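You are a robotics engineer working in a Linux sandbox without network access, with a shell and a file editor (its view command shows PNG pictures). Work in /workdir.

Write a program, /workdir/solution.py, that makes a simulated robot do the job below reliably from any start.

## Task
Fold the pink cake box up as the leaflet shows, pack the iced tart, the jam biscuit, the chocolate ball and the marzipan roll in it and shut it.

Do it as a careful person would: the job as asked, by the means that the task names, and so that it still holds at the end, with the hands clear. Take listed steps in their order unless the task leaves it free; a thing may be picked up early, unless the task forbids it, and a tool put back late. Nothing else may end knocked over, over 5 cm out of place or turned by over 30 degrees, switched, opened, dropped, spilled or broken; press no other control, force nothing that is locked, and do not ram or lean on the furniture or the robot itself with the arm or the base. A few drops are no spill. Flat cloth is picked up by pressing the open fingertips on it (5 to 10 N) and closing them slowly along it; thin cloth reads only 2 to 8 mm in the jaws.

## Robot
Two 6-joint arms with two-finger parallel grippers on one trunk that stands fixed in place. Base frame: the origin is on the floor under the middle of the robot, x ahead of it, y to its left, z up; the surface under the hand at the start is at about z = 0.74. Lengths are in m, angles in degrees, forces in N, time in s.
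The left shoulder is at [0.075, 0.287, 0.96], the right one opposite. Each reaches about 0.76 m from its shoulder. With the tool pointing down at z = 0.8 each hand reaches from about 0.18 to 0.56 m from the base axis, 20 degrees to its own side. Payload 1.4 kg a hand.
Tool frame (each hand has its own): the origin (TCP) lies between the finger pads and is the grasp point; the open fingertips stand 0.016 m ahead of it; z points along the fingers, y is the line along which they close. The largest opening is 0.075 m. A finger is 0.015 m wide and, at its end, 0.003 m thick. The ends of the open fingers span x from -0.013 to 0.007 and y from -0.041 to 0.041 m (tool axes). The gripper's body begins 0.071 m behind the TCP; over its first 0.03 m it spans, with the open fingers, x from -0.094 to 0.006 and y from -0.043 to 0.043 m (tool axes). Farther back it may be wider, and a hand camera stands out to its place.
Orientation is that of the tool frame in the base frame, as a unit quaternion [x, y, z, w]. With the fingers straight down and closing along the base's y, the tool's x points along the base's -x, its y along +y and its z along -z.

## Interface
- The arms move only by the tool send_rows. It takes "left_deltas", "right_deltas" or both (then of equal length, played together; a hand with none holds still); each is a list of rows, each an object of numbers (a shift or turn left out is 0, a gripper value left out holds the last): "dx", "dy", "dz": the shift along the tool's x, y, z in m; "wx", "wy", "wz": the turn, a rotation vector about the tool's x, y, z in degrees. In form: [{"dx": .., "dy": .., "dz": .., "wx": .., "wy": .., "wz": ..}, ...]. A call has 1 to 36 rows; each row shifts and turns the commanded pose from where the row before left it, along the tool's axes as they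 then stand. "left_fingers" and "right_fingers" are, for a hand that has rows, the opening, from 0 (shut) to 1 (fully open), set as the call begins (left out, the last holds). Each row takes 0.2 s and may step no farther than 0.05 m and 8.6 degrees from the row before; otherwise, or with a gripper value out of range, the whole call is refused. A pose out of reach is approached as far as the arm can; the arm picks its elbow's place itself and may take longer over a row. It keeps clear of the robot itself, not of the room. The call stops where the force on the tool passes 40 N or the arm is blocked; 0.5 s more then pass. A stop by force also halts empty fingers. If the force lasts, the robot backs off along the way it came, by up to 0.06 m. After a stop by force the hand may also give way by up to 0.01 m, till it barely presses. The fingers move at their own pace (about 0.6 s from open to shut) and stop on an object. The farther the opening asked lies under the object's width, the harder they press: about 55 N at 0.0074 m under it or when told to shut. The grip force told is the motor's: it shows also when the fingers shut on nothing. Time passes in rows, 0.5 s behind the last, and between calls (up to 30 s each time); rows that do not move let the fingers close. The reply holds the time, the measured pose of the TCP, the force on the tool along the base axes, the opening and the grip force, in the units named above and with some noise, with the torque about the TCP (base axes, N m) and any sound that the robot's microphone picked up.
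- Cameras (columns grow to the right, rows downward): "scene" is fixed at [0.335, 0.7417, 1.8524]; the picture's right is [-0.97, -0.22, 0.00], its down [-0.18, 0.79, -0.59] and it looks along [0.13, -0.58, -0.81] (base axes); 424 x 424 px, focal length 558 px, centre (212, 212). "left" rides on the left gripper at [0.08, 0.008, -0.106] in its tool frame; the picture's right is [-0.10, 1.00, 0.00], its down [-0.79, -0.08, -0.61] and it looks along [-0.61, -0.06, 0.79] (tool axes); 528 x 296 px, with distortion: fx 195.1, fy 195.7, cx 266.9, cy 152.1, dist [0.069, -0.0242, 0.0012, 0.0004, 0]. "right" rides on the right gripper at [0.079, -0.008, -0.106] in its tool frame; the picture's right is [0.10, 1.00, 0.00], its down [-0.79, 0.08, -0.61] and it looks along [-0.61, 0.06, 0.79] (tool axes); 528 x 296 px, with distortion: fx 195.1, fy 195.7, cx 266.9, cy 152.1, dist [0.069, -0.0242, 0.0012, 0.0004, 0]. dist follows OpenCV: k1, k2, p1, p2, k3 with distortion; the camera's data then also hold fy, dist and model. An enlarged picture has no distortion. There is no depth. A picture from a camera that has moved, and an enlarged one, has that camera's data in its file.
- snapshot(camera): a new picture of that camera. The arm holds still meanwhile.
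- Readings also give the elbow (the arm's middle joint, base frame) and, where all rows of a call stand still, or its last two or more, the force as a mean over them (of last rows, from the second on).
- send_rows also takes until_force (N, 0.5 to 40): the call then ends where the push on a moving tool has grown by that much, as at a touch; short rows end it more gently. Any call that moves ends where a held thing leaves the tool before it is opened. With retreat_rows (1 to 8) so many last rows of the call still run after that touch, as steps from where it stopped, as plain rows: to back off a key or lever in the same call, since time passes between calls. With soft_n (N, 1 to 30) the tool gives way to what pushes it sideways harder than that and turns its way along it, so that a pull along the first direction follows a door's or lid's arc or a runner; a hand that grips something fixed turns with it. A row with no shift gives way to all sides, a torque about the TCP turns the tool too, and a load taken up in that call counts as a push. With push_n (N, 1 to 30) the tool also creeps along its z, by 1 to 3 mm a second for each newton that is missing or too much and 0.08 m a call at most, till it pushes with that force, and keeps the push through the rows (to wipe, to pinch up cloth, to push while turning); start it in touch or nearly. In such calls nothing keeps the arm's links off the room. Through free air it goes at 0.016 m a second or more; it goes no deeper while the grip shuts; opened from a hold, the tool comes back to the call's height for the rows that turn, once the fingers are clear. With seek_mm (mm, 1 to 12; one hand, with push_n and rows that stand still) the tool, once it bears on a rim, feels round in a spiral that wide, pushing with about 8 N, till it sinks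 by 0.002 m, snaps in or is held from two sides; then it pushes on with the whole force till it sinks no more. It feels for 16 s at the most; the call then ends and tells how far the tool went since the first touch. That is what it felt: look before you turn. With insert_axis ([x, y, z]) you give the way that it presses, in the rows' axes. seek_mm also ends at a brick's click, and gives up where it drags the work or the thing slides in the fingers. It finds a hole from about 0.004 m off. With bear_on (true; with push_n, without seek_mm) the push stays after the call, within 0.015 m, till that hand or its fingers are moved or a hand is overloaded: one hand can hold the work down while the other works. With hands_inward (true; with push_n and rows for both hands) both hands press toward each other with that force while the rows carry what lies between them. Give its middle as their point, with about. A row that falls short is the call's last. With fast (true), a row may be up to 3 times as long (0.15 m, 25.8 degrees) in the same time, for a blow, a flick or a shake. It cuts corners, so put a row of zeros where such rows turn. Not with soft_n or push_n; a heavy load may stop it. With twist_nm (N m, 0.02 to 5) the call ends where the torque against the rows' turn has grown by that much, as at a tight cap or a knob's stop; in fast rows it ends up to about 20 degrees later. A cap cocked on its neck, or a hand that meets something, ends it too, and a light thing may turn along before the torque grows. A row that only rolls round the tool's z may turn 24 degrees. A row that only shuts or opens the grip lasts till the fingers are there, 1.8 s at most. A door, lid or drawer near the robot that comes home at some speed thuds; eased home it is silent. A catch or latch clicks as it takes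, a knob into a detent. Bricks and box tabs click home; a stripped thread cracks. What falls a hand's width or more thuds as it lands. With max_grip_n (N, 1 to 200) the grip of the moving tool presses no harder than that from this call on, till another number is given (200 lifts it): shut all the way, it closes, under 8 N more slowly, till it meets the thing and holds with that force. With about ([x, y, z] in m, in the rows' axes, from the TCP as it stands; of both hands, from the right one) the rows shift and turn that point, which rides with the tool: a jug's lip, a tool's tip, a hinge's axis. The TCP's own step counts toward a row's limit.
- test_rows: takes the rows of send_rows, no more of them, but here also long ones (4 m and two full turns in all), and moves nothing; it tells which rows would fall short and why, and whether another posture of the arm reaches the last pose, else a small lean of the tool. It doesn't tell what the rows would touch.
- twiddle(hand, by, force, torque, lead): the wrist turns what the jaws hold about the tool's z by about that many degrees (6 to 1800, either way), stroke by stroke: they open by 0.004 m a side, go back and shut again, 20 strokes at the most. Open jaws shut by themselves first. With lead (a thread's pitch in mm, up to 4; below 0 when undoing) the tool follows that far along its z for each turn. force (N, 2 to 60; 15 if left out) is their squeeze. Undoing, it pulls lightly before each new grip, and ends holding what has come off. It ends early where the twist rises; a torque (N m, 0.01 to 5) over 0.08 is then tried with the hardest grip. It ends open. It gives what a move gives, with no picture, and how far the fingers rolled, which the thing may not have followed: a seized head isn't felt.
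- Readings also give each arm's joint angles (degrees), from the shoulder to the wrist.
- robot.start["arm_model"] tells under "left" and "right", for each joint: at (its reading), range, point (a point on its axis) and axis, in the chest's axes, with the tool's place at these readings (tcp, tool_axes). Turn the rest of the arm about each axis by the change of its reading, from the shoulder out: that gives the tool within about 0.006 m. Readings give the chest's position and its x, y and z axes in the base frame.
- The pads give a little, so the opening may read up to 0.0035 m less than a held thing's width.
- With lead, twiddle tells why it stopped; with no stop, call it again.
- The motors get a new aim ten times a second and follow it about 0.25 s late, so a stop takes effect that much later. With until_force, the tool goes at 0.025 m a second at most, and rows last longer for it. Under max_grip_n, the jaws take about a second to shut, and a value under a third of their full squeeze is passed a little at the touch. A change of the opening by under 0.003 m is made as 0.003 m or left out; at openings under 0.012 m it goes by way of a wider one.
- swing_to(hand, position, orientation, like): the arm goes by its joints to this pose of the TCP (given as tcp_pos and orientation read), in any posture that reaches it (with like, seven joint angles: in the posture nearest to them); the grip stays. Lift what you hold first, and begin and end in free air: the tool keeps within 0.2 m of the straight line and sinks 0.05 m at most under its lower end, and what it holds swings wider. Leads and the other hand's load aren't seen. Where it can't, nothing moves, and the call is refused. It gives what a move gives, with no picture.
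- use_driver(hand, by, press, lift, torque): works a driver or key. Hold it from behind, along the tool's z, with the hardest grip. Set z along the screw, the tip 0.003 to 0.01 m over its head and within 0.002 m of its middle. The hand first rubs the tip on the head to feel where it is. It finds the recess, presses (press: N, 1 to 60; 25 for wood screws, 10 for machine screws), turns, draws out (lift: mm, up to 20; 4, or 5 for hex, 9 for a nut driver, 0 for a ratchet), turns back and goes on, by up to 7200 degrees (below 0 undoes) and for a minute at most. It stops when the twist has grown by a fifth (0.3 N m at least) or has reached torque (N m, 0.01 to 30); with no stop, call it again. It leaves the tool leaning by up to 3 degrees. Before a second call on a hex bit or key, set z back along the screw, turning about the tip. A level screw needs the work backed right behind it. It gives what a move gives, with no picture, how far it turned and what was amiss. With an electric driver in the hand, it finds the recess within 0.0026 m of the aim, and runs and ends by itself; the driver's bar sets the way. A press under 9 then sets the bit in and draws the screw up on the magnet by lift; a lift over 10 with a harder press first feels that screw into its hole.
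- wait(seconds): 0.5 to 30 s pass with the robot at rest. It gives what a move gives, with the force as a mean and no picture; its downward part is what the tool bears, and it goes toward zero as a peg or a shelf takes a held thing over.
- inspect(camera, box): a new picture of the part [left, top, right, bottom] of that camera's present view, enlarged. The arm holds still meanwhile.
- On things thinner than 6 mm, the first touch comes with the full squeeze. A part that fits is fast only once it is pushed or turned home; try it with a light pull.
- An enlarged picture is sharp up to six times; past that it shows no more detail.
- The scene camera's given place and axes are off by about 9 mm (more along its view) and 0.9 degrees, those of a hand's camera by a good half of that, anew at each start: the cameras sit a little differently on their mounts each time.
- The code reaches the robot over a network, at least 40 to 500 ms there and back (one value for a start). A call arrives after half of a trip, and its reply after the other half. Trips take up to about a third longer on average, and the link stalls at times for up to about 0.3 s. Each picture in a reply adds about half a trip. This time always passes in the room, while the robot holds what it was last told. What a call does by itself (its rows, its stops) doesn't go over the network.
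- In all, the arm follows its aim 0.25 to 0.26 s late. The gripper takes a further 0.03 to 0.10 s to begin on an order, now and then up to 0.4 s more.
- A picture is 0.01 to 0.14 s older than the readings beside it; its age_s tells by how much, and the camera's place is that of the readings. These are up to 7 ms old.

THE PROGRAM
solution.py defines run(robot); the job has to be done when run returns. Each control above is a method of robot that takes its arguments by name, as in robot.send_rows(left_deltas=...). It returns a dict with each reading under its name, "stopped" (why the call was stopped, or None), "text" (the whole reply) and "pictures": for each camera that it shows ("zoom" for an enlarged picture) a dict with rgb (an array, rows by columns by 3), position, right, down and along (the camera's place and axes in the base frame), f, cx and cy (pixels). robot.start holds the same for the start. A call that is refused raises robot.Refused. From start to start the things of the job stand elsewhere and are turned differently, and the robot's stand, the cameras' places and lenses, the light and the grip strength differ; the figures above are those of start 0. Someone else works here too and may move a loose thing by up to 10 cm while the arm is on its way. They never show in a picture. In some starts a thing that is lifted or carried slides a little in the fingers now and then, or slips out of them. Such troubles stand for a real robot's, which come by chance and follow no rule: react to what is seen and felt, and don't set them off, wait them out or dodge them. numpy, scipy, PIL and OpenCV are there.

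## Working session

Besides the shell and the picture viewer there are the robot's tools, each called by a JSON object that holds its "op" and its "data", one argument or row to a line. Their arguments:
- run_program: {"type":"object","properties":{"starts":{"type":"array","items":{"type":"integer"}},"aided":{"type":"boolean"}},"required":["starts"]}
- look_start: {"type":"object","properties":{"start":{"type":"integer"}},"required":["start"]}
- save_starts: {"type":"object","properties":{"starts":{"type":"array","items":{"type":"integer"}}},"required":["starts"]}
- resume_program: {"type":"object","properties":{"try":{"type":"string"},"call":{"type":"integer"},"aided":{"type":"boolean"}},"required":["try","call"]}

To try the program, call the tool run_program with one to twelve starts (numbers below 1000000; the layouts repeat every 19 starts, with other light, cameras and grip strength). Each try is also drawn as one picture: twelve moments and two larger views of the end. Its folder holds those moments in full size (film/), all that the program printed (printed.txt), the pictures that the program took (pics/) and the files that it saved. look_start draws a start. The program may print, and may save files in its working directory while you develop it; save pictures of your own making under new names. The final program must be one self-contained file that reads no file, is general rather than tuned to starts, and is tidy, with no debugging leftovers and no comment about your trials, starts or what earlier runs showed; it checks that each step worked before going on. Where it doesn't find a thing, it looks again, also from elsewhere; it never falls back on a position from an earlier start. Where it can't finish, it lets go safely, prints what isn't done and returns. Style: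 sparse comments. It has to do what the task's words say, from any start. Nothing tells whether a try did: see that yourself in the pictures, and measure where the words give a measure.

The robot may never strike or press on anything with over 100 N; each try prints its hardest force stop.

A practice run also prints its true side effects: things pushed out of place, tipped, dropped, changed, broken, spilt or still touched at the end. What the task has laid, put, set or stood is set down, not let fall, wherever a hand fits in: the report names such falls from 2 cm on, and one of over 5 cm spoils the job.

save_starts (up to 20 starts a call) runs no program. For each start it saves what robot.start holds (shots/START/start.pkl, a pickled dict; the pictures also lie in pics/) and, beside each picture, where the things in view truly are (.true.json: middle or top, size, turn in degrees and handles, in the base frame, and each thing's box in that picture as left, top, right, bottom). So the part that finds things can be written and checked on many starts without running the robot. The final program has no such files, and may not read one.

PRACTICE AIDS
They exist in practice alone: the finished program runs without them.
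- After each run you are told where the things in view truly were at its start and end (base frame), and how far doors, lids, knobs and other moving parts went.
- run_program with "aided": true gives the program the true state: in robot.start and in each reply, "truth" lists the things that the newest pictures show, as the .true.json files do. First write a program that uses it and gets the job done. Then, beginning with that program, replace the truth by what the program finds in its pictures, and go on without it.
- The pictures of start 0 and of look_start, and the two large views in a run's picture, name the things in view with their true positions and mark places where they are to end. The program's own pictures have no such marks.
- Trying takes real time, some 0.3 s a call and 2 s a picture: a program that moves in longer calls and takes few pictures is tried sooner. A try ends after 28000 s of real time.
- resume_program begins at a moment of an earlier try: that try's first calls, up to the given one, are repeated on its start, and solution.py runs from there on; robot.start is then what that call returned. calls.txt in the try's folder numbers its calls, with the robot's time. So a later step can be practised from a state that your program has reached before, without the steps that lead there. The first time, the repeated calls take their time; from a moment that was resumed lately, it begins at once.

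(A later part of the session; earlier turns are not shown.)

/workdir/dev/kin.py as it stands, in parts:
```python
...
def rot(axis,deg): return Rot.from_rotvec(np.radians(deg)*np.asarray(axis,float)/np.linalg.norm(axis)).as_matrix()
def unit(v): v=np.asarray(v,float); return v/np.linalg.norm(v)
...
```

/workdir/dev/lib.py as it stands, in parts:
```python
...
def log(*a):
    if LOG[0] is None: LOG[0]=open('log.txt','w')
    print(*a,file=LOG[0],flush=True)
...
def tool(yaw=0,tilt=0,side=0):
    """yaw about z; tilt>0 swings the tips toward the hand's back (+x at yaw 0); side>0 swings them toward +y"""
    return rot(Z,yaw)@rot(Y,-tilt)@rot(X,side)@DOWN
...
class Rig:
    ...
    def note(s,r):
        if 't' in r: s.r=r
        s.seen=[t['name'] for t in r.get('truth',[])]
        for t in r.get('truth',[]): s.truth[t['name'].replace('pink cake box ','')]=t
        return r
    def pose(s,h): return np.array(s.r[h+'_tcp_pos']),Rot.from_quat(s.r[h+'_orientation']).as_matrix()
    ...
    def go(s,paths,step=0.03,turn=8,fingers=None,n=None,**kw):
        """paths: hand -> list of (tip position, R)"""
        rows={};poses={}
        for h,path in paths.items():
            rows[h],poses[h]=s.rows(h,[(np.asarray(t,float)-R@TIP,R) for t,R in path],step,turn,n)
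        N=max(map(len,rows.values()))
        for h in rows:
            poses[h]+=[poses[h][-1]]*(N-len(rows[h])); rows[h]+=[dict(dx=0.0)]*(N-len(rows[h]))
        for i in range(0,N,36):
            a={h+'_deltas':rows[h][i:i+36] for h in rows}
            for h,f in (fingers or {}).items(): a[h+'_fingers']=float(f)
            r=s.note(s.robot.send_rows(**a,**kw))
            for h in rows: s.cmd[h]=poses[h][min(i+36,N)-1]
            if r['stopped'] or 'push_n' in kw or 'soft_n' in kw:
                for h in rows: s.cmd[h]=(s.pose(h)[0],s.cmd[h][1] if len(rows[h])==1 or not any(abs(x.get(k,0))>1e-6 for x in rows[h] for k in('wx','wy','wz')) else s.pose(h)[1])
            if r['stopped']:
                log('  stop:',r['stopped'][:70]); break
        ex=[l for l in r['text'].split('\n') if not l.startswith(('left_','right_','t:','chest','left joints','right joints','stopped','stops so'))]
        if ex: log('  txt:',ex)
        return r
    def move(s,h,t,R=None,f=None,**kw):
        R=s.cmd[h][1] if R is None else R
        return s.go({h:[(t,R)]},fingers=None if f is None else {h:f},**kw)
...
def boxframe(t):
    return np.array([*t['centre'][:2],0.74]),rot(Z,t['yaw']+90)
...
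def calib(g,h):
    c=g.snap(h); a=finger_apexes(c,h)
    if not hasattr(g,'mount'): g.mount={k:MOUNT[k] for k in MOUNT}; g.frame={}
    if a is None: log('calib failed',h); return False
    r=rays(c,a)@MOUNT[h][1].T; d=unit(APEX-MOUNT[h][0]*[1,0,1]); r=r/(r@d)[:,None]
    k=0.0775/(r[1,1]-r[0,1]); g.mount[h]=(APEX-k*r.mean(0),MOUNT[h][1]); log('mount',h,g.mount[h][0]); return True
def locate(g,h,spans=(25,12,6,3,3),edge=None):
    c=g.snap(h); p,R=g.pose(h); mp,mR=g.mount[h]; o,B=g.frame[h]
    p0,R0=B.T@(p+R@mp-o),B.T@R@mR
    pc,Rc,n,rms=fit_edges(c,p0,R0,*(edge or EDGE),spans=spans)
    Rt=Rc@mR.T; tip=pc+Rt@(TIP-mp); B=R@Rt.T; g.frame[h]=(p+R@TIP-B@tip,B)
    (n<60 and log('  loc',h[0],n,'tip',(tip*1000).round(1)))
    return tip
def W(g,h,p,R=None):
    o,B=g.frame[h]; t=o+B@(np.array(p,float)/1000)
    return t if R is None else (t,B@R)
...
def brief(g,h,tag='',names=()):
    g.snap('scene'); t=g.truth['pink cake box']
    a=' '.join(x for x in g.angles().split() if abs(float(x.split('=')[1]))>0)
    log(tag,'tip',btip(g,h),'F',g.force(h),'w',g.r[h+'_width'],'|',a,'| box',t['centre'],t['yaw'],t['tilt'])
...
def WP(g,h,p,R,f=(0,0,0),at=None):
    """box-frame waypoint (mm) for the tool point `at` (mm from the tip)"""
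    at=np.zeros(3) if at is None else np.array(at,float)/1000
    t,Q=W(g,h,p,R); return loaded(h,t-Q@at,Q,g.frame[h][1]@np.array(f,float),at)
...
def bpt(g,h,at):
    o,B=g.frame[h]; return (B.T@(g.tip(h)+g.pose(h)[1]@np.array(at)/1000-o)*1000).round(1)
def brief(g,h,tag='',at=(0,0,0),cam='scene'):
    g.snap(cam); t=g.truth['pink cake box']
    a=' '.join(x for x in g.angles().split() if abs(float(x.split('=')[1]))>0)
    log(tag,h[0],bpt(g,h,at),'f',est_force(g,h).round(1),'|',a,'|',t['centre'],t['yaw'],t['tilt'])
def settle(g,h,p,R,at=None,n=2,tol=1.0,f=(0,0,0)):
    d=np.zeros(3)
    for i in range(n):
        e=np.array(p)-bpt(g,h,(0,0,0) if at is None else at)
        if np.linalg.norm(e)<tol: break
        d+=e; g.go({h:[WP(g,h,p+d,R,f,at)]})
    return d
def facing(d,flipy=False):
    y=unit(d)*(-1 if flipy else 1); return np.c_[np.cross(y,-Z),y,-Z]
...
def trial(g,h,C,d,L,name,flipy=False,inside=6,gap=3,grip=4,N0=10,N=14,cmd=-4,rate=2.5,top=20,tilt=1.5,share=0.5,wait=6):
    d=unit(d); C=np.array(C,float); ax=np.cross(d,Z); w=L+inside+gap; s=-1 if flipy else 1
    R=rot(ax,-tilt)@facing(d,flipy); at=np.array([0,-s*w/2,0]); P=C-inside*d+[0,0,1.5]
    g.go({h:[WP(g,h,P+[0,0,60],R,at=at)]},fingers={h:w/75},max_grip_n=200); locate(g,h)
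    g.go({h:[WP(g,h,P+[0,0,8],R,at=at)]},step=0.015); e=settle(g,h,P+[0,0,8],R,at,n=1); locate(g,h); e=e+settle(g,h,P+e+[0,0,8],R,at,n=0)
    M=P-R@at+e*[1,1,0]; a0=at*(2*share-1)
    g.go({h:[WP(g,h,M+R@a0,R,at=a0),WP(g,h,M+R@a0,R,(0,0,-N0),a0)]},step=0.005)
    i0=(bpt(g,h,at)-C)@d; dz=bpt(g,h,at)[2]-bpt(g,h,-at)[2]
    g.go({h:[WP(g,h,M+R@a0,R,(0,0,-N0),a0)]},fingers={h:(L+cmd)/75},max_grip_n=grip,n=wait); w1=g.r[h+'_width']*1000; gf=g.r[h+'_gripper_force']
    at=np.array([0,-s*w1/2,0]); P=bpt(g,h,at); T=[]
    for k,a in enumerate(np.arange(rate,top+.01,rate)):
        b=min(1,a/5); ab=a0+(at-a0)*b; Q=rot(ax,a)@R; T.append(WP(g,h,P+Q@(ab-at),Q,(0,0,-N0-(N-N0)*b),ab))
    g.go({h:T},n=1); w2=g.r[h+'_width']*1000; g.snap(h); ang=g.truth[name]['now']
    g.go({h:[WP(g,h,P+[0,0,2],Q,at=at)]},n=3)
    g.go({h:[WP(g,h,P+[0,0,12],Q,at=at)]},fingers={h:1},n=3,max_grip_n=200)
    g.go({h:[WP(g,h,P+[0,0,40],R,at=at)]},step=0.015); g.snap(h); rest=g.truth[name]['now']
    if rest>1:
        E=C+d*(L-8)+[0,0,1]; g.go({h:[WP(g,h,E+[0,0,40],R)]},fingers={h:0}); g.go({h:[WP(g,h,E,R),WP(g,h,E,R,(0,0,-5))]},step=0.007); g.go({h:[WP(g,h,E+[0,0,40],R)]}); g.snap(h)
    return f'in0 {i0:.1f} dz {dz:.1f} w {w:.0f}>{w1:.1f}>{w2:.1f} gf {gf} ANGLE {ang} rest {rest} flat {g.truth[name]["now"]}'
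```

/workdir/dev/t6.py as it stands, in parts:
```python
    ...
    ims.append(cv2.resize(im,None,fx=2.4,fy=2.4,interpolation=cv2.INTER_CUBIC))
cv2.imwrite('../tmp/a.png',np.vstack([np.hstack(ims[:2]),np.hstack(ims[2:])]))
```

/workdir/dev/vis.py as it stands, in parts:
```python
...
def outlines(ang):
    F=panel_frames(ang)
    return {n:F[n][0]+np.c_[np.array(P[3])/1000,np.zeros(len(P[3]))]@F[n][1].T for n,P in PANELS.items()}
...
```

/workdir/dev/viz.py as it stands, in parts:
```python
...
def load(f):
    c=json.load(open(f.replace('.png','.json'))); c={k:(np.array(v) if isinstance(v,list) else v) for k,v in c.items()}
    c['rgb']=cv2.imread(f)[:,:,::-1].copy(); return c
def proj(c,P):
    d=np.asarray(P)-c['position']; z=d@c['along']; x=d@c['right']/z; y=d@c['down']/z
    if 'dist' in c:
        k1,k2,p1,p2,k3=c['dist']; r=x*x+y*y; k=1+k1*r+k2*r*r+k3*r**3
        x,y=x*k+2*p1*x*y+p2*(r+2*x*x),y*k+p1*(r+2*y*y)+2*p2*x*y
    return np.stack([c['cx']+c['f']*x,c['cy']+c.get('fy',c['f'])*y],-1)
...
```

View /workdir/tmp/a.png

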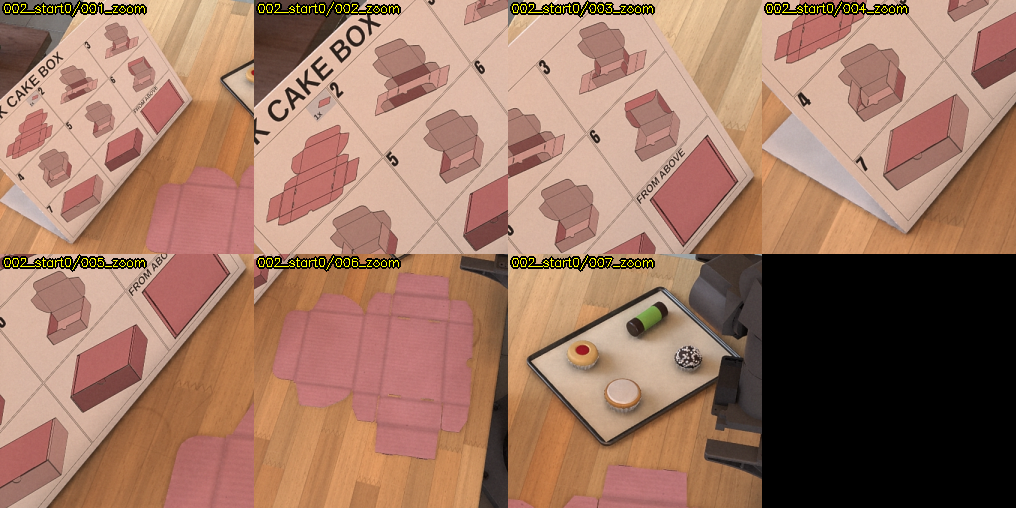

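```bash
cd /workdir; cat >> dev/lib.py <<'EOF'
def lift(g,h,C,d,L,flipy=False,inside=8,gap=3,N0=10,N=14,cmd=3,rate=2.5,top=40,tilt=1.5,wait=4):
    d=unit(d); C=np.array(C,float); ax=np.cross(d,Z); w=L+inside+gap; s=-1 if flipy else 1
    R=rot(ax,-tilt)@facing(d,flipy); at=np.array([0,-s*w/2,0]); P=C-inside*d+[0,0,1.5]
    g.go({h:[WP(g,h,P+[0,0,60],R,at=at)]},fingers={h:w/75},max_grip_n=200); locate(g,h)
    g.go({h:[WP(g,h,P+[0,0,8],R,at=at)]},step=0.015); e=settle(g,h,P+[0,0,8],R,at,n=1); locate(g,h)
    M=P-R@at+e*[1,1,0]; a0=at*0
    g.go({h:[WP(g,h,M,R),WP(g,h,M,R,(0,0,-N0))]},step=0.005)
    g.go({h:[WP(g,h,M,R,(0,0,-N0))]},fingers={h:(L+cmd)/75},n=wait); w1=g.r[h+'_width']*1000
    at=np.array([0,-s*w1/2,0]); P=bpt(g,h,at); T=[]
    for a in [2.5,5,7.5,10]+list(np.arange(15,top+.01,5)):
        b=min(1,a/5); ab=at*b; Q=rot(ax,a)@R; T.append(WP(g,h,P+Q@(ab-at),Q,(0,0,-N0-(N-N0)*b),ab))
    g.go({h:T},n=1); brief(g,h,f'lift w={w1:.1f}',at,cam=h)
    g.go({h:[WP(g,h,P+[0,0,2],Q,at=at)]},n=3)
    g.go({h:[WP(g,h,P+[0,0,12],Q,at=at)]},fingers={h:1},n=3)
    g.go({h:[WP(g,h,P+[0,0,70],R,at=at)]},step=0.015); brief(g,h,'rest',at,cam=h)
def along(d,a,flipy=False):
    """tool pointing at the crease along a flap that stands at angle a"""
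    return rot(np.cross(d,Z),a-90)@facing(d,flipy)
def arc(C,d,a,r): return np.array(C,float)+r*(unit(d)*np.cos(np.radians(a))+Z*np.sin(np.radians(a)))
EOF
cat > solution.py <<'EOF'
import sys; sys.path.insert(0,'/workdir/dev')
from lib import *
def run(robot):
    g=Rig(robot); g.scene=robot.start['pictures']['scene']; L,Rt='left','right'
    o,B=boxframe(g.truth['pink cake box'])
    g.move(L,[0.42,0.25,0.88]); calib(g,L)
    g.frame={h:(o,B) for h in (L,Rt)}
    locate(g,L)
    h=L; C=[-58.5,35,0.75]; d=-X; fl=True
    lift(g,h,C,d,52,flipy=fl,top=40)
    for a1,hold in ((60,0),(75,0),(90,0),(90,10),(105,0),(120,0),(120,10),(120,0)):
        a=g.truth['front wall']['now']; a0=max(a,45)
        g.go({h:[WP(g,h,arc(C,d,a0,80),along(d,a0,fl)),WP(g,h,arc(C,d,a,60),along(d,a0,fl)),WP(g,h,arc(C,d,a,25),along(d,a0,fl))]},fingers={h:0.5},step=0.015)
        g.go({h:[WP(g,h,arc(C,d,a0,25),along(d,a0,fl))]},fingers={h:0},n=4)
        g.go({h:[WP(g,h,arc(C,d,x,25),along(d,x,fl),(0,0,-4)) for x in np.linspace(a0,a1,6)]})
        if hold: g.note(robot.wait(seconds=hold))
        brief(g,h,f'to {a1} hold {hold}',cam=h)
        g.go({h:[WP(g,h,arc(C,d,a1,25),along(d,a1,fl)),WP(g,h,arc(C,d,a1-20,25),along(d,a1-20,fl))]})
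        g.go({h:[WP(g,h,arc(C,d,a1-20,25),along(d,a1-20,fl))]},fingers={h:0.7},n=2)
        g.go({h:[WP(g,h,arc(C,d,a1-20,80),along(d,a1-20,fl))]})
        brief(g,h,'   rest',cam=h)
    g.note(robot.wait(seconds=30)); brief(g,h,'   30s',cam=h)
EOF
```

```text
(no output)
```

{"op": "run_program", "data": {
  "starts": [0],
  "aided": true
}}

```text
start 0: the program ran to its end; ended at 155 s after 84 calls; force stops 0; side effects: none; picture: runs/013_start0/film.png
truly, at the start (base frame, m): pink cake box middle [0.407, 0.15, 0.741], turned -84.0 degrees; iced tart middle [0.486, -0.153, 0.756], turned -41.0 degrees; pink cake box inside top [0.411, 0.15, 0.742], turned -84.0 degrees; jam biscuit middle [0.558, -0.216, 0.756], turned -41.0 degrees; chocolate ball middle [0.407, -0.244, 0.759], turned -41.0 degrees; marzipan roll middle [0.48, -0.307, 0.756], turned -35.0 degrees; cake sheet middle [0.483, -0.23, 0.744], turned -41.0 degrees; pink cake box front wall middle [0.323, 0.141, 0.741], turned to 0.0 degrees (shut 90.0, open 0.0); pink cake box right front ear middle [0.337, 0.028, 0.741], turned to -0.0 degrees (shut 90.0, open 0.0); pink cake box left front ear middle [0.312, 0.254, 0.741], turned to -0.0 degrees (shut 90.0, open 0.0); pink cake box right inner wall middle [0.426, -0.022, 0.741], turned to 0.0 degrees (shut 90.0, open 0.0); pink cake box right outer wall middle [0.42, 0.034, 0.741], turned to -0.0 degrees (shut 90.0, open 0.0); pink cake box right wall top middle [0.423, 0.005, 0.741], turned to 0.0 degrees (shut 90.0, open 0.0); pink cake box left outer wall middle [0.394, 0.266, 0.741], turned to -0.0 degrees (shut 90.0, open 0.0); pink cake box left wall top middle [0.391, 0.294, 0.741], turned to 0.0 degrees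 (shut 90.0, open 0.0); pink cake box back wall middle [0.491, 0.159, 0.741], turned to -0.0 degrees (shut 90.0, open 0.0)
truly, at the end (base frame, m): pink cake box middle [0.406, 0.15, 0.741], turned -84.0 degrees; iced tart middle [0.486, -0.153, 0.756], turned -41.0 degrees; pink cake box inside top [0.41, 0.151, 0.742], turned -84.0 degrees; jam biscuit middle [0.558, -0.216, 0.756], turned -41.0 degrees; chocolate ball middle [0.407, -0.244, 0.759], turned -41.0 degrees; marzipan roll middle [0.48, -0.307, 0.756], turned -35.0 degrees; cake sheet middle [0.483, -0.23, 0.744], turned -41.0 degrees; pink cake box front wall middle [0.322, 0.141, 0.742], turned to 3.1 degrees (shut 90.0, open 0.0); pink cake box left front ear middle [0.311, 0.255, 0.742], turned to 0.0 degrees (shut 90.0, open 0.0); pink cake box right inner wall middle [0.425, -0.022, 0.741], turned to -0.0 degrees (shut 90.0, open 0.0); pink cake box right front ear middle [0.336, 0.028, 0.742], turned to 0.3 degrees (shut 90.0, open 0.0); pink cake box right wall top middle [0.422, 0.006, 0.741], turned to -0.0 degrees (shut 90.0, open 0.0); pink cake box right outer wall middle [0.419, 0.034, 0.741], turned to 0.1 degrees (shut 90.0, open 0.0); pink cake box left outer wall middle [0.393, 0.267, 0.741], turned to -0.0 degrees (shut 90.0, open 0.0); pink cake box left wall top middle [0.39, 0.295, 0.741], turned to -0.0 degrees (shut 90.0, open 0.0); pink cake box right back ear middle [0.501, 0.046, 0.741], turned to 0.0 degrees (shut 90.0, open 0.0)
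truly, parts that move: pink cake box front wall turns from 90 (shut) to 0 (open) degrees: 0 at the start, 0 to 3.1 on the way, 3.1 at the end; pink cake box right front ear turns from 90 (shut) to 0 (open) degrees: -0 at the start, -0 to 0.3 on the way, 0.3 at the end; pink cake box left front ear turns from 90 (shut) to 0 (open) degrees: -0 at the start, -0 to -0 on the way, 0 at the end; pink cake box right inner wall turns from 90 (shut) to 0 (open) degrees: 0 at the start, 0 to 0 on the way, -0 at the end; pink cake box right outer wall turns from 90 (shut) to 0 (open) degrees: -0 at the start, -0 to 0.1 on the way, 0.1 at the end; pink cake box right wall top turns from 90 (shut) to 0 (open) degrees: 0 at the start, 0 to 0 on the way, -0 at the end; pink cake box left outer wall turns from 90 (shut) to 0 (open) degrees: -0 at the start, -0 to -0 on the way, -0 at the end; pink cake box left wall top turns from 90 (shut) to 0 (open) degrees: 0 at the start, 0 to 0 on the way, -0 at the end
```

```bash
cd /workdir; cat runs/$(ls runs | tail -1)/log.txt
```

```text
mount left [ 0.0841  0.0095 -0.1042]
lift w=55.6 l [-54.5  36.7  -0.2] f [ -1.1  -0.8 -12.5] | fw=3 | [0.406, 0.15, 0.741] -84.0 0
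rest l [-54.5  34.8  71.9] f [ 0.1 -0.   0.3] | fw=3 | [0.406, 0.15, 0.741] -84.0 0
  txt: ["left hand out of reach, approached as far as the arm can: row 8 (row 8: the arm would meet the robot's body; short by 0.008 m and 0.0 degrees)"]
to 60 hold 0 l [-115.3   40.5   50. ] f [ 45.6   7.6 -70.8] | fw=3 | [0.406, 0.15, 0.741] -84.0 0
  txt: ["left hand out of reach, approached as far as the arm can: row 2 (row 2: the arm would meet the robot's body; short by 0.02 m and 0.0 degrees)"]
   rest l [-136.9   36.    76.4] f [ 66.4  -1.  -46.5] | fw=3 | [0.406, 0.15, 0.741] -84.0 0
  txt: ["left hand out of reach, approached as far as the arm can: row 4 (row 4: the arm would meet the robot's body; short by 0.014 m and 0.0 degrees)"]
to 75 hold 0 l [-124.6   39.    73.1] f [ 24.2   5.7 -64. ] | fw=3 | [0.406, 0.15, 0.741] -84.0 0
   rest l [-153.4   37.2  119.8] f [  84.4    2.5 -101.6] | fw=3 | [0.406, 0.15, 0.741] -84.0 0
  txt: ["left hand out of reach, approached as far as the arm can: row 2 (row 2: the arm would meet the robot's body; short by 0.003 m and 2.0 degrees)"]
to 90 hold 0 l [-141.1   36.   130.7] f [ 12.5   4.4 -71.4] | fw=3 | [0.406, 0.15, 0.741] -84.0 0
   rest l [-162.6   35.2  186.3] f [  59.2    2.7 -124.2] | fw=3 | [0.406, 0.15, 0.741] -84.0 0
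  txt: ["left hand out of reach, approached as far as the arm can: row 8 (row 8: the arm would meet the robot's body; short by 0.012 m and 0.0 degrees)"]
to 90 hold 10 l [-176.1   35.3  145.6] f [ 14.    3.2 -78.5] | fw=3 | [0.406, 0.15, 0.741] -84.0 0
   rest l [-197.8   36.8  200.8] f [  67.7    0.8 -152.5] | fw=3 | [0.406, 0.15, 0.741] -84.0 0
  txt: ["left hand out of reach, approached as far as the arm can: row 4 (row 4: the arm would meet the robot's body; short by 0.006 m and 3.0 degrees)"]
to 105 hold 0 l [-188.1   34.1  200.9] f [  1.7   2.7 -64.5] | fw=3 | [0.406, 0.15, 0.741] -84.0 0
   rest l [-195.2   38.   262.4] f [  26.2    6.7 -155.1] | fw=3 | [0.406, 0.15, 0.741] -84.0 0
to 120 hold 0 l [-177.    32.9  192.6] f [ 12.6  -0.5 -11.1] | fw=3 | [0.406, 0.15, 0.741] -84.0 0
  txt: ['left hand out of reach, approached as far as the arm can: row 1 (row 1: joint 4 at its end (1 is at the shoulder); short by 0.014 m and 2.0 degrees)']
  txt: ['left hand out of reach, approached as far as the arm can: row 1 (row 1: joint 4 at its end (1 is at the shoulder); short by 0.026 m and 0.0 degrees)']
   rest l [-177.4   32.9  192.8] f [  5.1   6.8 -40.5] | fw=3 | [0.406, 0.15, 0.741] -84.0 0
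  txt: ["left hand out of reach, approached as far as the arm can: row 11 (row 11: the arm would meet the robot's body; short by 0.013 m and 0.0 degrees)"]
to 120 hold 10 l [-223.5   29.1  156.3] f [63.6 -4.9 28.6] | fw=3 | [0.406, 0.15, 0.741] -84.0 0
  txt: ['left hand out of reach, approached as far as the arm can: row 1 (row 1: joint 4 at its end (1 is at the shoulder); short by 0.014 m and 2.0 degrees)']
  txt: ['left hand out of reach, approached as far as the arm can: row 1 (row 1: joint 4 at its end (1 is at the shoulder); short by 0.026 m and 0.0 degrees)']
   rest l [-223.4   29.1  156.3] f [38.9  5.9 -4.3] | fw=3 | [0.406, 0.15, 0.741] -84.0 0
  txt: ["left hand out of reach, approached as far as the arm can: row 12 (row 12: the arm would meet the robot's body; short by 0.01 m and 0.0 degrees)"]
  txt: ["left hand out of reach, approached as far as the arm can: row 1 (row 1: the arm would meet the robot's body; short by 0.01 m and 2.0 degrees)"]
to 120 hold 0 l [-315.1   30.6  154.6] f [-0.3 -5.7 90. ] | fw=3 | [0.406, 0.15, 0.741] -84.0 0
  txt: ["left hand out of reach, approached as far as the arm can: row 4 (row 4: the arm would meet the robot's body; short by 0.005 m and 7.0 degrees)"]
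  txt: ["left hand out of reach, approached as far as the arm can: row 1 (row 1: the arm would meet the robot's body; short by 0.024 m and 0.0 degrees)"]
   rest l [-333.5   35.4  163.3] f [ 1.1 -5.1  8.8] | fw=3 | [0.406, 0.15, 0.741] -84.0 0
   30s l [-333.8   34.9  163.8] f [ 1.3 -5.   8.4] | fw=3 | [0.406, 0.15, 0.741] -84.0 0
```

```bash
cd /workdir; python3 - <<'EOF'
s=open('dev/lib.py').read()
s=s.replace("""        if ex: log('  txt:',ex)
""","""        if ex: log('  txt:',[e[:160] for e in ex])
        if 'out of reach' in r['text']:
            for h in rows: s.cmd[h]=s.pose(h)
""")
s=s.replace("def lift(g,h,C,d,L,flipy=False,inside=8,gap=3,N0=10,N=14,cmd=3,rate=2.5,top=40,tilt=1.5,wait=4):","def lift(g,h,C,d,L,flipy=False,inside=10,gap=4,N0=10,N=14,cmd=-6,grip=8,top=40,tilt=1.5,wait=6):")
s=s.replace("fingers={h:(L+cmd)/75},n=wait); w1=g.r[h+'_width']*1000\n    at=np.array([0,-s*w1/2,0]); P=bpt(g,h,at); T=[]\n    for a in [2.5,5,7.5,10]+list(np.arange(15,top+.01,5)):","fingers={h:(L+cmd)/75},n=wait,max_grip_n=grip); w1=g.r[h+'_width']*1000\n    at=np.array([0,-s*w1/2,0]); P=bpt(g,h,at); T=[]\n    for a in np.arange(2.5,top+.01,2.5):")
s=s.replace("g.go({h:[WP(g,h,P+[0,0,12],Q,at=at)]},fingers={h:1},n=3)\n","g.go({h:[WP(g,h,P+[0,0,12],Q,at=at)]},fingers={h:1},n=3,max_grip_n=200)\n")
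open('dev/lib.py','w').write(s)
EOF
cat > solution.py <<'EOF'
import sys; sys.path.insert(0,'/workdir/dev')
from lib import *
def run(robot):
    g=Rig(robot); g.scene=robot.start['pictures']['scene']; L,Rt='left','right'
    o,B=boxframe(g.truth['pink cake box'])
    g.move(L,[0.42,0.25,0.88]); calib(g,L)
    g.frame={h:(o,B) for h in (L,Rt)}
    locate(g,L)
    h=L; C=[-78,88.5,0.75]; d=Y; fl=False
    lift(g,h,C,d,54,flipy=fl,top=45,grip=6)
    name='left front ear'
    for a1,hold in ((60,0),(75,0),(90,0),(90,10),(105,0),(120,0),(120,10),(120,0),(135,0),(145,0)):
        a=g.truth[name]['now']; a0=max(a,45)
        if a<12: return
        g.go({h:[WP(g,h,arc(C,d,a0,80),along(d,a0,fl)),WP(g,h,arc(C,d,a,60),along(d,a0,fl)),WP(g,h,arc(C,d,a,25),along(d,a0,fl))]},fingers={h:0.4},step=0.015)
        g.go({h:[WP(g,h,arc(C,d,a0,25),along(d,a0,fl))]},fingers={h:0},n=4)
        g.go({h:[WP(g,h,arc(C,d,x,25),along(d,x,fl),(0,0,-4)) for x in np.linspace(a0,a1,6)]})
        if hold: g.note(robot.wait(seconds=hold))
        brief(g,h,f'to {a1} hold {hold}',cam=h)
        g.go({h:[WP(g,h,arc(C,d,a1,25),along(d,a1,fl)),WP(g,h,arc(C,d,a1-20,25),along(d,a1-20,fl))]})
        g.go({h:[WP(g,h,arc(C,d,a1-20,25),along(d,a1-20,fl))]},fingers={h:0.7},n=2)
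        g.go({h:[WP(g,h,arc(C,d,a1-20,80),along(d,a1-20,fl))]})
        brief(g,h,'   rest',cam=h)
    g.note(robot.wait(seconds=30)); brief(g,h,'   30s',cam=h)
EOF
```

```text
(no output)
```

{"op": "run_program", "data": {
  "starts": [0],
  "aided": true
}}

```text
start 0: the program ran to its end; ended at 25 s after 16 calls; force stops 0; side effects: none; picture: runs/014_start0/film.png
truly, at the start (base frame, m): pink cake box middle [0.407, 0.15, 0.741], turned -84.0 degrees; iced tart middle [0.486, -0.153, 0.756], turned -41.0 degrees; pink cake box inside top [0.411, 0.15, 0.742], turned -84.0 degrees; jam biscuit middle [0.558, -0.216, 0.756], turned -41.0 degrees; chocolate ball middle [0.407, -0.244, 0.759], turned -41.0 degrees; marzipan roll middle [0.48, -0.307, 0.756], turned -35.0 degrees; cake sheet middle [0.483, -0.23, 0.744], turned -41.0 degrees; pink cake box front wall middle [0.323, 0.141, 0.741], turned to 0.0 degrees (shut 90.0, open 0.0); pink cake box right front ear middle [0.337, 0.028, 0.741], turned to -0.0 degrees (shut 90.0, open 0.0); pink cake box left front ear middle [0.312, 0.254, 0.741], turned to -0.0 degrees (shut 90.0, open 0.0); pink cake box right inner wall middle [0.426, -0.022, 0.741], turned to 0.0 degrees (shut 90.0, open 0.0); pink cake box right outer wall middle [0.42, 0.034, 0.741], turned to -0.0 degrees (shut 90.0, open 0.0); pink cake box right wall top middle [0.423, 0.005, 0.741], turned to 0.0 degrees (shut 90.0, open 0.0); pink cake box left outer wall middle [0.394, 0.266, 0.741], turned to -0.0 degrees (shut 90.0, open 0.0); pink cake box left wall top middle [0.391, 0.294, 0.741], turned to 0.0 degrees (shut 90.0, open 0.0); pink cake box back wall middle [0.491, 0.159, 0.741], turned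 to -0.0 degrees (shut 90.0, open 0.0)
truly, at the end (base frame, m): pink cake box middle [0.407, 0.151, 0.741], turned -84.0 degrees; iced tart middle [0.486, -0.153, 0.756], turned -41.0 degrees; pink cake box inside top [0.411, 0.151, 0.742], turned -84.0 degrees; jam biscuit middle [0.558, -0.216, 0.756], turned -41.0 degrees; chocolate ball middle [0.407, -0.244, 0.759], turned -41.0 degrees; marzipan roll middle [0.48, -0.307, 0.756], turned -35.0 degrees; pink cake box left front ear middle [0.312, 0.256, 0.741], turned to 0.7 degrees (shut 90.0, open 0.0); pink cake box left outer wall middle [0.394, 0.267, 0.741], turned to 0.2 degrees (shut 90.0, open 0.0); pink cake box left wall top middle [0.391, 0.295, 0.741], turned to -0.0 degrees (shut 90.0, open 0.0); pink cake box left inner wall middle [0.388, 0.323, 0.741], turned to -0.0 degrees (shut 90.0, open 0.0); pink cake box front wall middle [0.323, 0.142, 0.741], turned to 0.0 degrees (shut 90.0, open 0.0); pink cake box left back ear middle [0.477, 0.273, 0.741], turned to 0.0 degrees (shut 90.0, open 0.0); pink cake box back wall middle [0.491, 0.16, 0.741], turned to -0.0 degrees (shut 90.0, open 0.0); pink cake box right front ear middle [0.337, 0.029, 0.741], turned to 0.0 degrees (shut 90.0, open 0.0); pink cake box right outer wall middle [0.419, 0.035, 0.741], turned to 0.0 degrees (shut 90.0, open 0.0); pink cake box left lid wing middle [0.565, 0.27, 0.741], turned to 0.0 degrees (shut 90.0, open 0.0)
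truly, parts that move: pink cake box front wall turns from 90 (shut) to 0 (open) degrees: 0 at the start, 0 to 0 on the way, 0 at the end; pink cake box right front ear turns from 90 (shut) to 0 (open) degrees: -0 at the start, -0 to -0 on the way, 0 at the end; pink cake box left front ear turns from 90 (shut) to 0 (open) degrees: -0 at the start, -0 to 0.7 on the way, 0.7 at the end; pink cake box right inner wall turns from 90 (shut) to 0 (open) degrees: 0 at the start, 0 to 0 on the way, 0 at the end; pink cake box right outer wall turns from 90 (shut) to 0 (open) degrees: -0 at the start, -0 to -0 on the way, 0 at the end; pink cake box right wall top turns from 90 (shut) to 0 (open) degrees: 0 at the start, 0 to 0 on the way, 0 at the end; pink cake box left outer wall turns from 90 (shut) to 0 (open) degrees: -0 at the start, -0 to 0.2 on the way, 0.2 at the end; pink cake box left wall top turns from 90 (shut) to 0 (open) degrees: 0 at the start, 0 to 0 on the way, -0 at the end
```

```bash
cd /workdir; cat runs/$(ls runs | tail -1)/log.txt
```

```text
mount left [ 0.0841  0.0095 -0.1042]
lift w=60.2 l [-76.1  78.4  -0.1] f [  0.5   1.8 -12.4] |  | [0.407, 0.151, 0.741] -84.0 0
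rest l [-76.3  84.7  71.3] f [-0.1 -0.1  0.3] | lfe=1 | [0.407, 0.151, 0.741] -84.0 0
```

```bash
cd /workdir; ls runs | tail -3; cat runs/014_start0/calls.txt | cut -c1-200; ls runs/014_start0/pics | grep png
```

```text
012_start0
013_start0
014_start0
1 2.4 s send_rows
2 2.6 s snapshot
3 2.9 s snapshot
4 4.7 s send_rows
5 4.9 s snapshot
6 6.5 s send_rows
7 7.4 s send_rows
8 7.6 s snapshot
9 9.4 s send_rows
10 16.1 s send_rows
11 20.3 s send_rows
12 20.5 s snapshot
13 21.9 s send_rows
14 23.2 s send_rows
15 25.1 s send_rows
16 25.2 s snapshot
000_left.png
000_right.png
000_scene.png
002_left.png
003_left.png
005_left.png
009_left.png
014_left.png
019_left.png
```

```bash
cd /workdir; cat >> dev/lib.py <<'EOF'
def radial(h,p):
    return np.degrees(np.arctan2(p[1]-(0.3 if h=='left' else -0.3),p[0]-0.06))
def pin(g,h,P,tilt=25,N=12,f=0.0,yaw=None):
    o,B=g.frame[h]; R=B.T@tool(radial(h,W(g,h,P)) if yaw is None else yaw,tilt); P=np.array(P,float)
    g.go({h:[WP(g,h,P+[0,0,70],R)]},fingers={h:f}); locate(g,h)
    g.go({h:[WP(g,h,P+[0,0,10],R)]}); g.go({h:[WP(g,h,P+[0,0,2],R),WP(g,h,P+[0,0,2],R,(0,0,-N))]},step=0.005); brief(g,h,'pin',cam=h)
def edge_lift(g,h,C,d,L,flipy=False,tilt=8,F=6,N=2.5,top=45,w=75,steps=(3,6,10,15,20,30,45)):
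    d=unit(d); C=np.array(C,float); ax=np.cross(d,Z); s=-1 if flipy else 1
    R=rot(ax,-tilt)@facing(d,flipy); at=np.array([0,s*w/2,0]); E=C*[1,1,0]+L*d
    g.go({h:[WP(g,h,E+7*d+[0,0,50],R,at=at)]},fingers={h:w/75}); locate(g,h)
    g.go({h:[WP(g,h,E+7*d+[0,0,8],R,at=at)]},step=0.015); locate(g,h)
    g.go({h:[WP(g,h,E+7*d,R,(0,0,-N),at)]},step=0.005); brief(g,h,'down',at,cam=h)
    g.go({h:[WP(g,h,E,R,-F*d-N*Z,at)]},step=0.008); brief(g,h,'in',at,cam=h)
    for a in steps:
        e=arc([0,0,0],d,a,1)
        g.go({h:[WP(g,h,C*[1,1,0]+L*e,R,-F*d,at)]},step=0.004); brief(g,h,f'up {a}',at,cam=h)
    return R,at
EOF
cat > solution.py <<'EOF'
import sys; sys.path.insert(0,'/workdir/dev')
from lib import *
def run(robot):
    g=Rig(robot); g.scene=robot.start['pictures']['scene']; L,Rt='left','right'
    o,B=boxframe(g.truth['pink cake box'])
    g.move(L,[0.42,0.28,0.88]); calib(g,L)
    g.frame={h:(o,B) for h in (L,Rt)}
    locate(g,L)
    pin(g,Rt,[-70,-70,0])
    h=L; C=[-78,88.5,0.75]; d=Y; fl=False
    R,at=edge_lift(g,h,C,d,54,flipy=fl,F=5)
    name='left front ear'
    g.go({h:[WP(g,h,arc(C,d,50,35),R,at=at)]},step=0.005); brief(g,h,'slide',at,cam=h)
    g.go({h:[WP(g,h,arc(C,d,50,35)+[0,20,0],R,at=at),WP(g,h,arc(C,d,50,35)+[0,20,60],R,at=at)]},step=0.01); brief(g,h,'rest',at,cam=h)
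    for a1,hold in ((75,0),(90,0),(90,10),(105,0),(120,0),(120,10),(120,0)):
        a=g.truth[name]['now']; a0=max(a,55)
        if a<12: return
        g.go({h:[WP(g,h,arc(C,d,a0,80),along(d,a0,fl)),WP(g,h,arc(C,d,a,60),along(d,a0,fl)),WP(g,h,arc(C,d,a,25),along(d,a0,fl))]},fingers={h:0.4},step=0.015)
        g.go({h:[WP(g,h,arc(C,d,a0,25),along(d,a0,fl))]},fingers={h:0},n=4)
        g.go({h:[WP(g,h,arc(C,d,x,25),along(d,x,fl),(0,0,-2)) for x in np.linspace(a0,a1,6)]})
        if hold: g.note(robot.wait(seconds=hold))
        brief(g,h,f'to {a1} hold {hold}',cam=h)
        g.go({h:[WP(g,h,arc(C,d,a1,25),along(d,a1,fl)),WP(g,h,arc(C,d,a1-20,25),along(d,a1-20,fl))]})
        g.go({h:[WP(g,h,arc(C,d,a1-20,25),along(d,a1-20,fl))]},fingers={h:0.7},n=2)
        g.go({h:[WP(g,h,arc(C,d,a1-20,80),along(d,a1-20,fl))]})
        brief(g,h,'   rest',cam=h)
    g.note(robot.wait(seconds=30)); brief(g,h,'   30s',cam=h)
EOF
```

```text
(no output)
```

{"op": "run_program", "data": {
  "starts": [0],
  "aided": true
}}

```text
start 0: the program ran to its end; ended at 161 s after 94 calls; force stops 0; side effects: cakebox front is still touched; picture: runs/015_start0/film.png
truly, at the start (base frame, m): pink cake box middle [0.407, 0.15, 0.741], turned -84.0 degrees; iced tart middle [0.486, -0.153, 0.756], turned -41.0 degrees; pink cake box inside top [0.411, 0.15, 0.742], turned -84.0 degrees; jam biscuit middle [0.558, -0.216, 0.756], turned -41.0 degrees; chocolate ball middle [0.407, -0.244, 0.759], turned -41.0 degrees; marzipan roll middle [0.48, -0.307, 0.756], turned -35.0 degrees; cake sheet middle [0.483, -0.23, 0.744], turned -41.0 degrees; pink cake box front wall middle [0.323, 0.141, 0.741], turned to 0.0 degrees (shut 90.0, open 0.0); pink cake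 box right front ear middle [0.337, 0.028, 0.741], turned to -0.0 degrees (shut 90.0, open 0.0); pink cake box left front ear middle [0.312, 0.254, 0.741], turned to -0.0 degrees (shut 90.0, open 0.0); pink cake box right inner wall middle [0.426, -0.022, 0.741], turned to 0.0 degrees (shut 90.0, open 0.0); pink cake box right outer wall middle [0.42, 0.034, 0.741], turned to -0.0 degrees (shut 90.0, open 0.0); pink cake box right wall top middle [0.423, 0.005, 0.741], turned to 0.0 degrees (shut 90.0, open 0.0); pink cake box left outer wall middle [0.394, 0.266, 0.741], turned to -0.0 degrees (shut 90.0, open 0.0); pink cake box left wall top middle [0.391, 0.294, 0.741], turned to 0.0 degrees (shut 90.0, open 0.0); pink cake box back wall middle [0.491, 0.159, 0.741], turned to -0.0 degrees (shut 90.0, open 0.0)
truly, at the end (base frame, m): pink cake box middle [0.405, 0.146, 0.741], turned -84.0 degrees; iced tart middle [0.486, -0.153, 0.756], turned -41.0 degrees; jam biscuit middle [0.558, -0.216, 0.756], turned -41.0 degrees; chocolate ball middle [0.407, -0.244, 0.759], turned -41.0 degrees; marzipan roll middle [0.48, -0.307, 0.756], turned -35.0 degrees; pink cake box right front ear middle [0.334, 0.023, 0.742], turned to 1.2 degrees (shut 90.0, open 0.0); pink cake box left front ear middle [0.312, 0.235, 0.765], turned to 67.2 degrees (shut 90.0, open 0.0); pink cake box front wall middle [0.321, 0.137, 0.741], turned to 0.1 degrees (shut 90.0, open 0.0); pink cake box right outer wall middle [0.417, 0.029, 0.741], turned to 0.5 degrees (shut 90.0, open 0.0); pink cake box right wall top middle [0.42, 0.001, 0.742], turned to 0.0 degrees (shut 90.0, open 0.0); pink cake box left outer wall middle [0.392, 0.262, 0.741], turned to 0.1 degrees (shut 90.0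, open 0.0); pink cake box right inner wall middle [0.423, -0.027, 0.742], turned to 0.0 degrees (shut 90.0, open 0.0); pink cake box left wall top middle [0.389, 0.29, 0.741], turned to -0.0 degrees (shut 90.0, open 0.0); pink cake box left inner wall middle [0.387, 0.318, 0.741], turned to -0.0 degrees (shut 90.0, open 0.0); pink cake box right back ear middle [0.499, 0.041, 0.742], turned to 1.2 degrees (shut 90.0, open 0.0); pink cake box back wall middle [0.489, 0.154, 0.741], turned to -0.1 degrees (shut 90.0, open 0.0)
truly, parts that move: pink cake box front wall turns from 90 (shut) to 0 (open) degrees: 0 at the start, -0.4 to 0.2 on the way, 0.1 at the end; pink cake box right front ear turns from 90 (shut) to 0 (open) degrees: -0 at the start, -0 to 1.3 on the way, 1.2 at the end; pink cake box left front ear turns from 90 (shut) to 0 (open) degrees: -0 at the start, -0 to 115.7 on the way, 67.2 at the end; pink cake box right inner wall turns from 90 (shut) to 0 (open) degrees: 0 at the start, 0 to 0 on the way, 0 at the end; pink cake box right outer wall turns from 90 (shut) to 0 (open) degrees: -0 at the start, -0 to 1.2 on the way, 0.5 at the end; pink cake box right wall top turns from 90 (shut) to 0 (open) degrees: 0 at the start, 0 to 0.1 on the way, 0 at the end; pink cake box left outer wall turns from 90 (shut) to 0 (open) degrees: -0 at the start, -0 to 0.1 on the way, 0.1 at the end; pink cake box left wall top turns from 90 (shut) to 0 (open) degrees: 0 at the start, 0 to 0 on the way, -0 at the end
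```

```bash
cd /workdir; cat runs/$(ls runs | tail -1)/log.txt
```

```text
mount left [ 0.0841  0.0095 -0.1042]
pin r [-75.2 -74.2  -1.5] f [  0.2   0.2 -11.7] |  | [0.407, 0.15, 0.741] -84.0 0
down l [-76.3 150.9   0.6] f [-0.2 -0.8 -3. ] |  | [0.407, 0.15, 0.741] -84.0 0
in l [-76.6 140.4   0.7] f [-0.2 -5.  -3. ] |  | [0.407, 0.15, 0.741] -84.0 0
up 3 l [-76.5 140.5   1. ] f [-0.2 -4.2  1.7] |  | [0.407, 0.15, 0.741] -84.0 0
up 6 l [-76.3 140.3   4. ] f [-0.2 -4.2  1.5] | lfe=3 | [0.407, 0.15, 0.741] -84.0 0
up 10 l [-76.5 139.9   8.2] f [-0.3 -4.2  1.3] | lfe=7 | [0.407, 0.15, 0.741] -84.0 0
up 15 l [-76.2 139.3  12.1] f [-0.2 -4.4  1.8] | lfe=12 | [0.407, 0.15, 0.741] -84.0 0
up 20 l [-76.2 138.3  17. ] f [-0.2 -4.4  1.2] | lfe=17 | [0.407, 0.15, 0.741] -84.0 0
up 30 l [-76.1 134.3  26.7] f [-0.2 -4.6  0.2] | lfe=28 | [0.407, 0.149, 0.741] -84.0 0
up 45 l [-75.5 125.2  39.5] f [-0.1 -4.9 -1.5] | lfe=44 | [0.407, 0.149, 0.741] -84.0 0
slide l [-77.2 115.6  30.5] f [-0.3 -1.4 -2.1] | lfe=19 | [0.407, 0.149, 0.741] -84.0 0
rest l [-79.8 132.2  84.8] f [0.1 0.3 2.2] | lfe=19 | [0.407, 0.149, 0.741] -84.0 0
to 75 hold 0 l [-73.8  95.6  28.3] f [-0.4 -0.8 -5.3] | lfe=75 | [0.407, 0.15, 0.741] -84.0 0
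   rest l [-82.2 132.9  65.2] f [0.2 1.3 2. ] | lfe=36 | [0.407, 0.15, 0.741] -84.0 0
to 90 hold 0 l [-76.   87.8  27.4] f [-0.1  0.2 -3.4] | lfe=90 | [0.407, 0.15, 0.741] -84.0 0
   rest l [-81.5 116.8  73.4] f [0.3 0.4 1.9] | lfe=45 | [0.407, 0.15, 0.741] -84.0 0
to 90 hold 10 l [-75.2  87.9  27.5] f [-0.2  0.1 -3.6] | lfe=90 | [0.407, 0.15, 0.741] -84.0 0
   rest l [-81.4 116.2  73.7] f [0.3 0.4 2. ] | lfe=52 | [0.407, 0.15, 0.741] -83.0 0
to 105 hold 0 l [-76.7  80.6  29.1] f [ 0.1  0.9 -4.6] | lfe=105 | [0.407, 0.15, 0.741] -84.0 0
   rest l [-82.5  93.8  79.2] f [0.3 0.3 2. ] | lfe=56 | [0.406, 0.15, 0.741] -83.0 0
  txt: ['left hand out of reach, approached as far as the arm can: row 11 (row 11: the arm would meet the other arm; short by 0.003 m and 3.0 degrees)', 'the left forearm leant on something, up to 7 N']
to 120 hold 0 l [-76.6  75.9  26.8] f [0. 0. 0.] | lfe=116 | [0.406, 0.151, 0.741] -83.0 0
  txt: ['left hand out of reach, approached as far as the arm can: row 1 (row 1: the arm would meet the other arm; short by 0.005 m and 5.0 degrees)', 'the left forearm leant on something, up to 10 N']
  txt: ['the left forearm leant on something, up to 8 N']
   rest l [-79.9  73.9  67.7] f [-0.2 -1.2  8.3] | lfe=62 | [0.406, 0.151, 0.741] -83.0 0
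  stop: stopped in row 11 (right hand): the arm was blocked; the commanded pos
  txt: ['left hand out of reach, approached as far as the arm can: row 11 (row 11: the arm would meet the other arm; short by 0.005 m and 5.0 degrees)', 'the left forearm leant on something, up to 13 N']
to 120 hold 10 l [-78.6  81.1  19.5] f [ 0.  -0.   0.1] | lfe=115 | [0.406, 0.151, 0.741] -83.0 0
  txt: ['the left forearm leant on something, up to 14 N']
   rest l [-78.7  74.   77.4] f [ 0.1 -0.1  1.2] | rfe=1 lfe=67 row=1 rbe=1 | [0.405, 0.145, 0.741] -84.0 0
  txt: ['left hand out of reach, approached as far as the arm can: row 10 (row 10: the arm would meet the other arm; short by 0.004 m and 5.0 degrees)']
to 120 hold 0 l [-75.3  76.4  26.7] f [0. 0. 0.] | rfe=1 lfe=109 | [0.405, 0.146, 0.741] -84.0 0
  txt: ['left hand out of reach, approached as far as the arm can: row 1 (row 1: the arm would meet the other arm; short by 0.004 m and 6.0 degrees)']
   rest l [-81.5  77.7  69.3] f [ 0.2 -0.9  8.3] | rfe=1 lfe=67 rbe=1 | [0.405, 0.146, 0.741] -84.0 0
   30s l [-80.8  76.8  69.6] f [ 0.2 -0.7  7.9] | rfe=1 lfe=67 rbe=1 | [0.405, 0.146, 0.741] -84.0 0
```

```bash
cd /workdir; cat lay2.py | head -50; python3 - <<'EOF'
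import json,glob,numpy as np
for s in range(19):
    T={}
    for f in glob.glob(f'shots/{s}/pics/*.true.json'):
        for t in json.load(open(f))['things']: T[t['name']]=t
    b=T.get('pink cake box'); c=T.get('cake sheet')
    print(s,b and (b['centre'][:2],(b['yaw']+90+180)%360-180),c and (c['centre'][:2],c['yaw']), [n for n in T if 'cake box' not in n and n not in('iced tart','jam biscuit','chocolate ball','marzipan roll','cake sheet')])
EOF
```

```text
import json,pickle,numpy as np,collections
D=collections.defaultdict(list)
for s in range(19):
    T={}
    for c in ('scene','left','right'):
        for t in json.load(open(f'shots/{s}/pics/000_{c}.true.json'))['things']: T[t['name']]=t
    b=T['pink cake box']; a=np.radians(b['yaw']+90); R=np.array([[np.cos(a),-np.sin(a),0],[np.sin(a),np.cos(a),0],[0,0,1]])
    o=np.array(b['centre'])
    for n,t in T.items():
        if n.startswith('pink'):
            f=lambda p:R.T@(np.array(p)-o)
            if 'pivot' in t: D[n].append(np.r_[f(t['centre'])[:2],f(t['pivot']),R.T@t['axis'],f(t['handles'][0])[:2] if 'handles' in t else [np.nan]*2,t['shut_open'],t['now']])
            elif 'top' in t: D[n].append(np.r_[f(t['top']),t['size']])
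np.set_printoptions(suppress=True,precision=4,linewidth=200)
for n,v in D.items(): print(n[14:].ljust(18),len(v),np.mean(v,0))
0 ([0.407, 0.15], 6.0) ([0.483, -0.23], -41.0) []
1 ([0.386, 0.184], 34.0) None []
2 ([0.37, 0.208], -24.0) None []
3 ([0.323, 0.16], 32.0) None []
4 ([0.306, 0.146], 35.0) ([0.353, -0.266], -14.0) []
5 ([0.488, 0.182], 28.0) ([0.578, -0.306], 103.0) []
6 ([0.306, 0.212], 19.0) ([0.352, -0.159], -98.0) []
7 ([0.316, 0.155], -21.0) ([0.314, -0.255], -88.0) []
8 ([0.335, 0.27], 6.0) ([0.389, -0.232], -125.0) []
9 ([0.344, 0.248], 10.0) ([0.266, -0.185], 2.0) []
10 ([0.304, 0.107], -3.0) None []
11 ([0.336, 0.183], -32.0) None []
12 ([0.324, 0.172], -30.0) None []
13 ([0.364, 0.221], -51.0) None []
14 ([0.372, 0.25], 0.0) None []
15 ([0.35, 0.167], -20.0) ([0.345, -0.246], -36.0) []
16 ([0.458, 0.169], 2.0) ([0.565, -0.167], 95.0) []
17 ([0.336, 0.229], -4.0) ([0.4, -0.181], -33.0) []
18 ([0.466, 0.186], -5.0) None []
```

```bash
cd /workdir/dev; cat > ortho.py <<'EOF'
import sys,json
from viz import *
from vis import outlines
ims=[]
for s in range(19):
    xs=np.arange(1.05,0.1,-0.004); ys=np.arange(0.7,-0.55,-0.004); YY,XX=np.meshgrid(ys,xs); P=np.dstack([XX,YY,np.full_like(XX,0.74)])
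    out=np.zeros(XX.shape+(3,),np.uint8); T={}
    for cam in ('left','right','scene'):
        c=load(f'../shots/{s}/pics/000_{cam}.png')
        for t in json.load(open(f'../shots/{s}/pics/000_{cam}.true.json'))['things']: T[t['name']]=t
        d=P-c['position']; z=d@c['along']; uv=proj(c,P).astype(np.float32)-.5; H,W=c['rgb'].shape[:2]
        r=np.hypot(d@c['right'],d@c['down'])/np.maximum(z,1e-3)
        ok=(z>0.02)&(r<1.6)&(uv[...,0]>0)&(uv[...,0]<W-1)&(uv[...,1]>0)&(uv[...,1]<H-1)
        im=cv2.remap(c['rgb'][:,:,::-1].copy(),uv[...,0],uv[...,1],cv2.INTER_LINEAR)
        if cam=='scene': ok&=(im.max(2)>75)|(out.max(2)==0)
        out[ok]=im[ok]
    px=lambda p:(int((0.7-p[1])/0.004),int((1.05-p[0])/0.004))
    b=T['pink cake box']; B=rot(Z,b['yaw']+90)
    for n,Q in outlines({}).items(): cv2.polylines(out,[np.array([px(q) for q in Q@B.T+b['centre']])],True,(255,0,255),1)
    for y in (0.3,-0.3): cv2.circle(out,px((0.06,y)),int(0.486/0.004),(0,255,0),1)
    cv2.line(out,px((0.1,0)),px((1.05,0)),(255,255,0),1)
    cv2.putText(out,str(s),(3,14),0,0.5,(0,255,255),2); ims.append(out)
ims.append(np.zeros_like(out))
cv2.imwrite('../tmp/a.png',np.vstack([np.hstack(ims[i:i+5]) for i in range(0,20,5)]))
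EOF
python3 ortho.py
```

```text
(no output)
```

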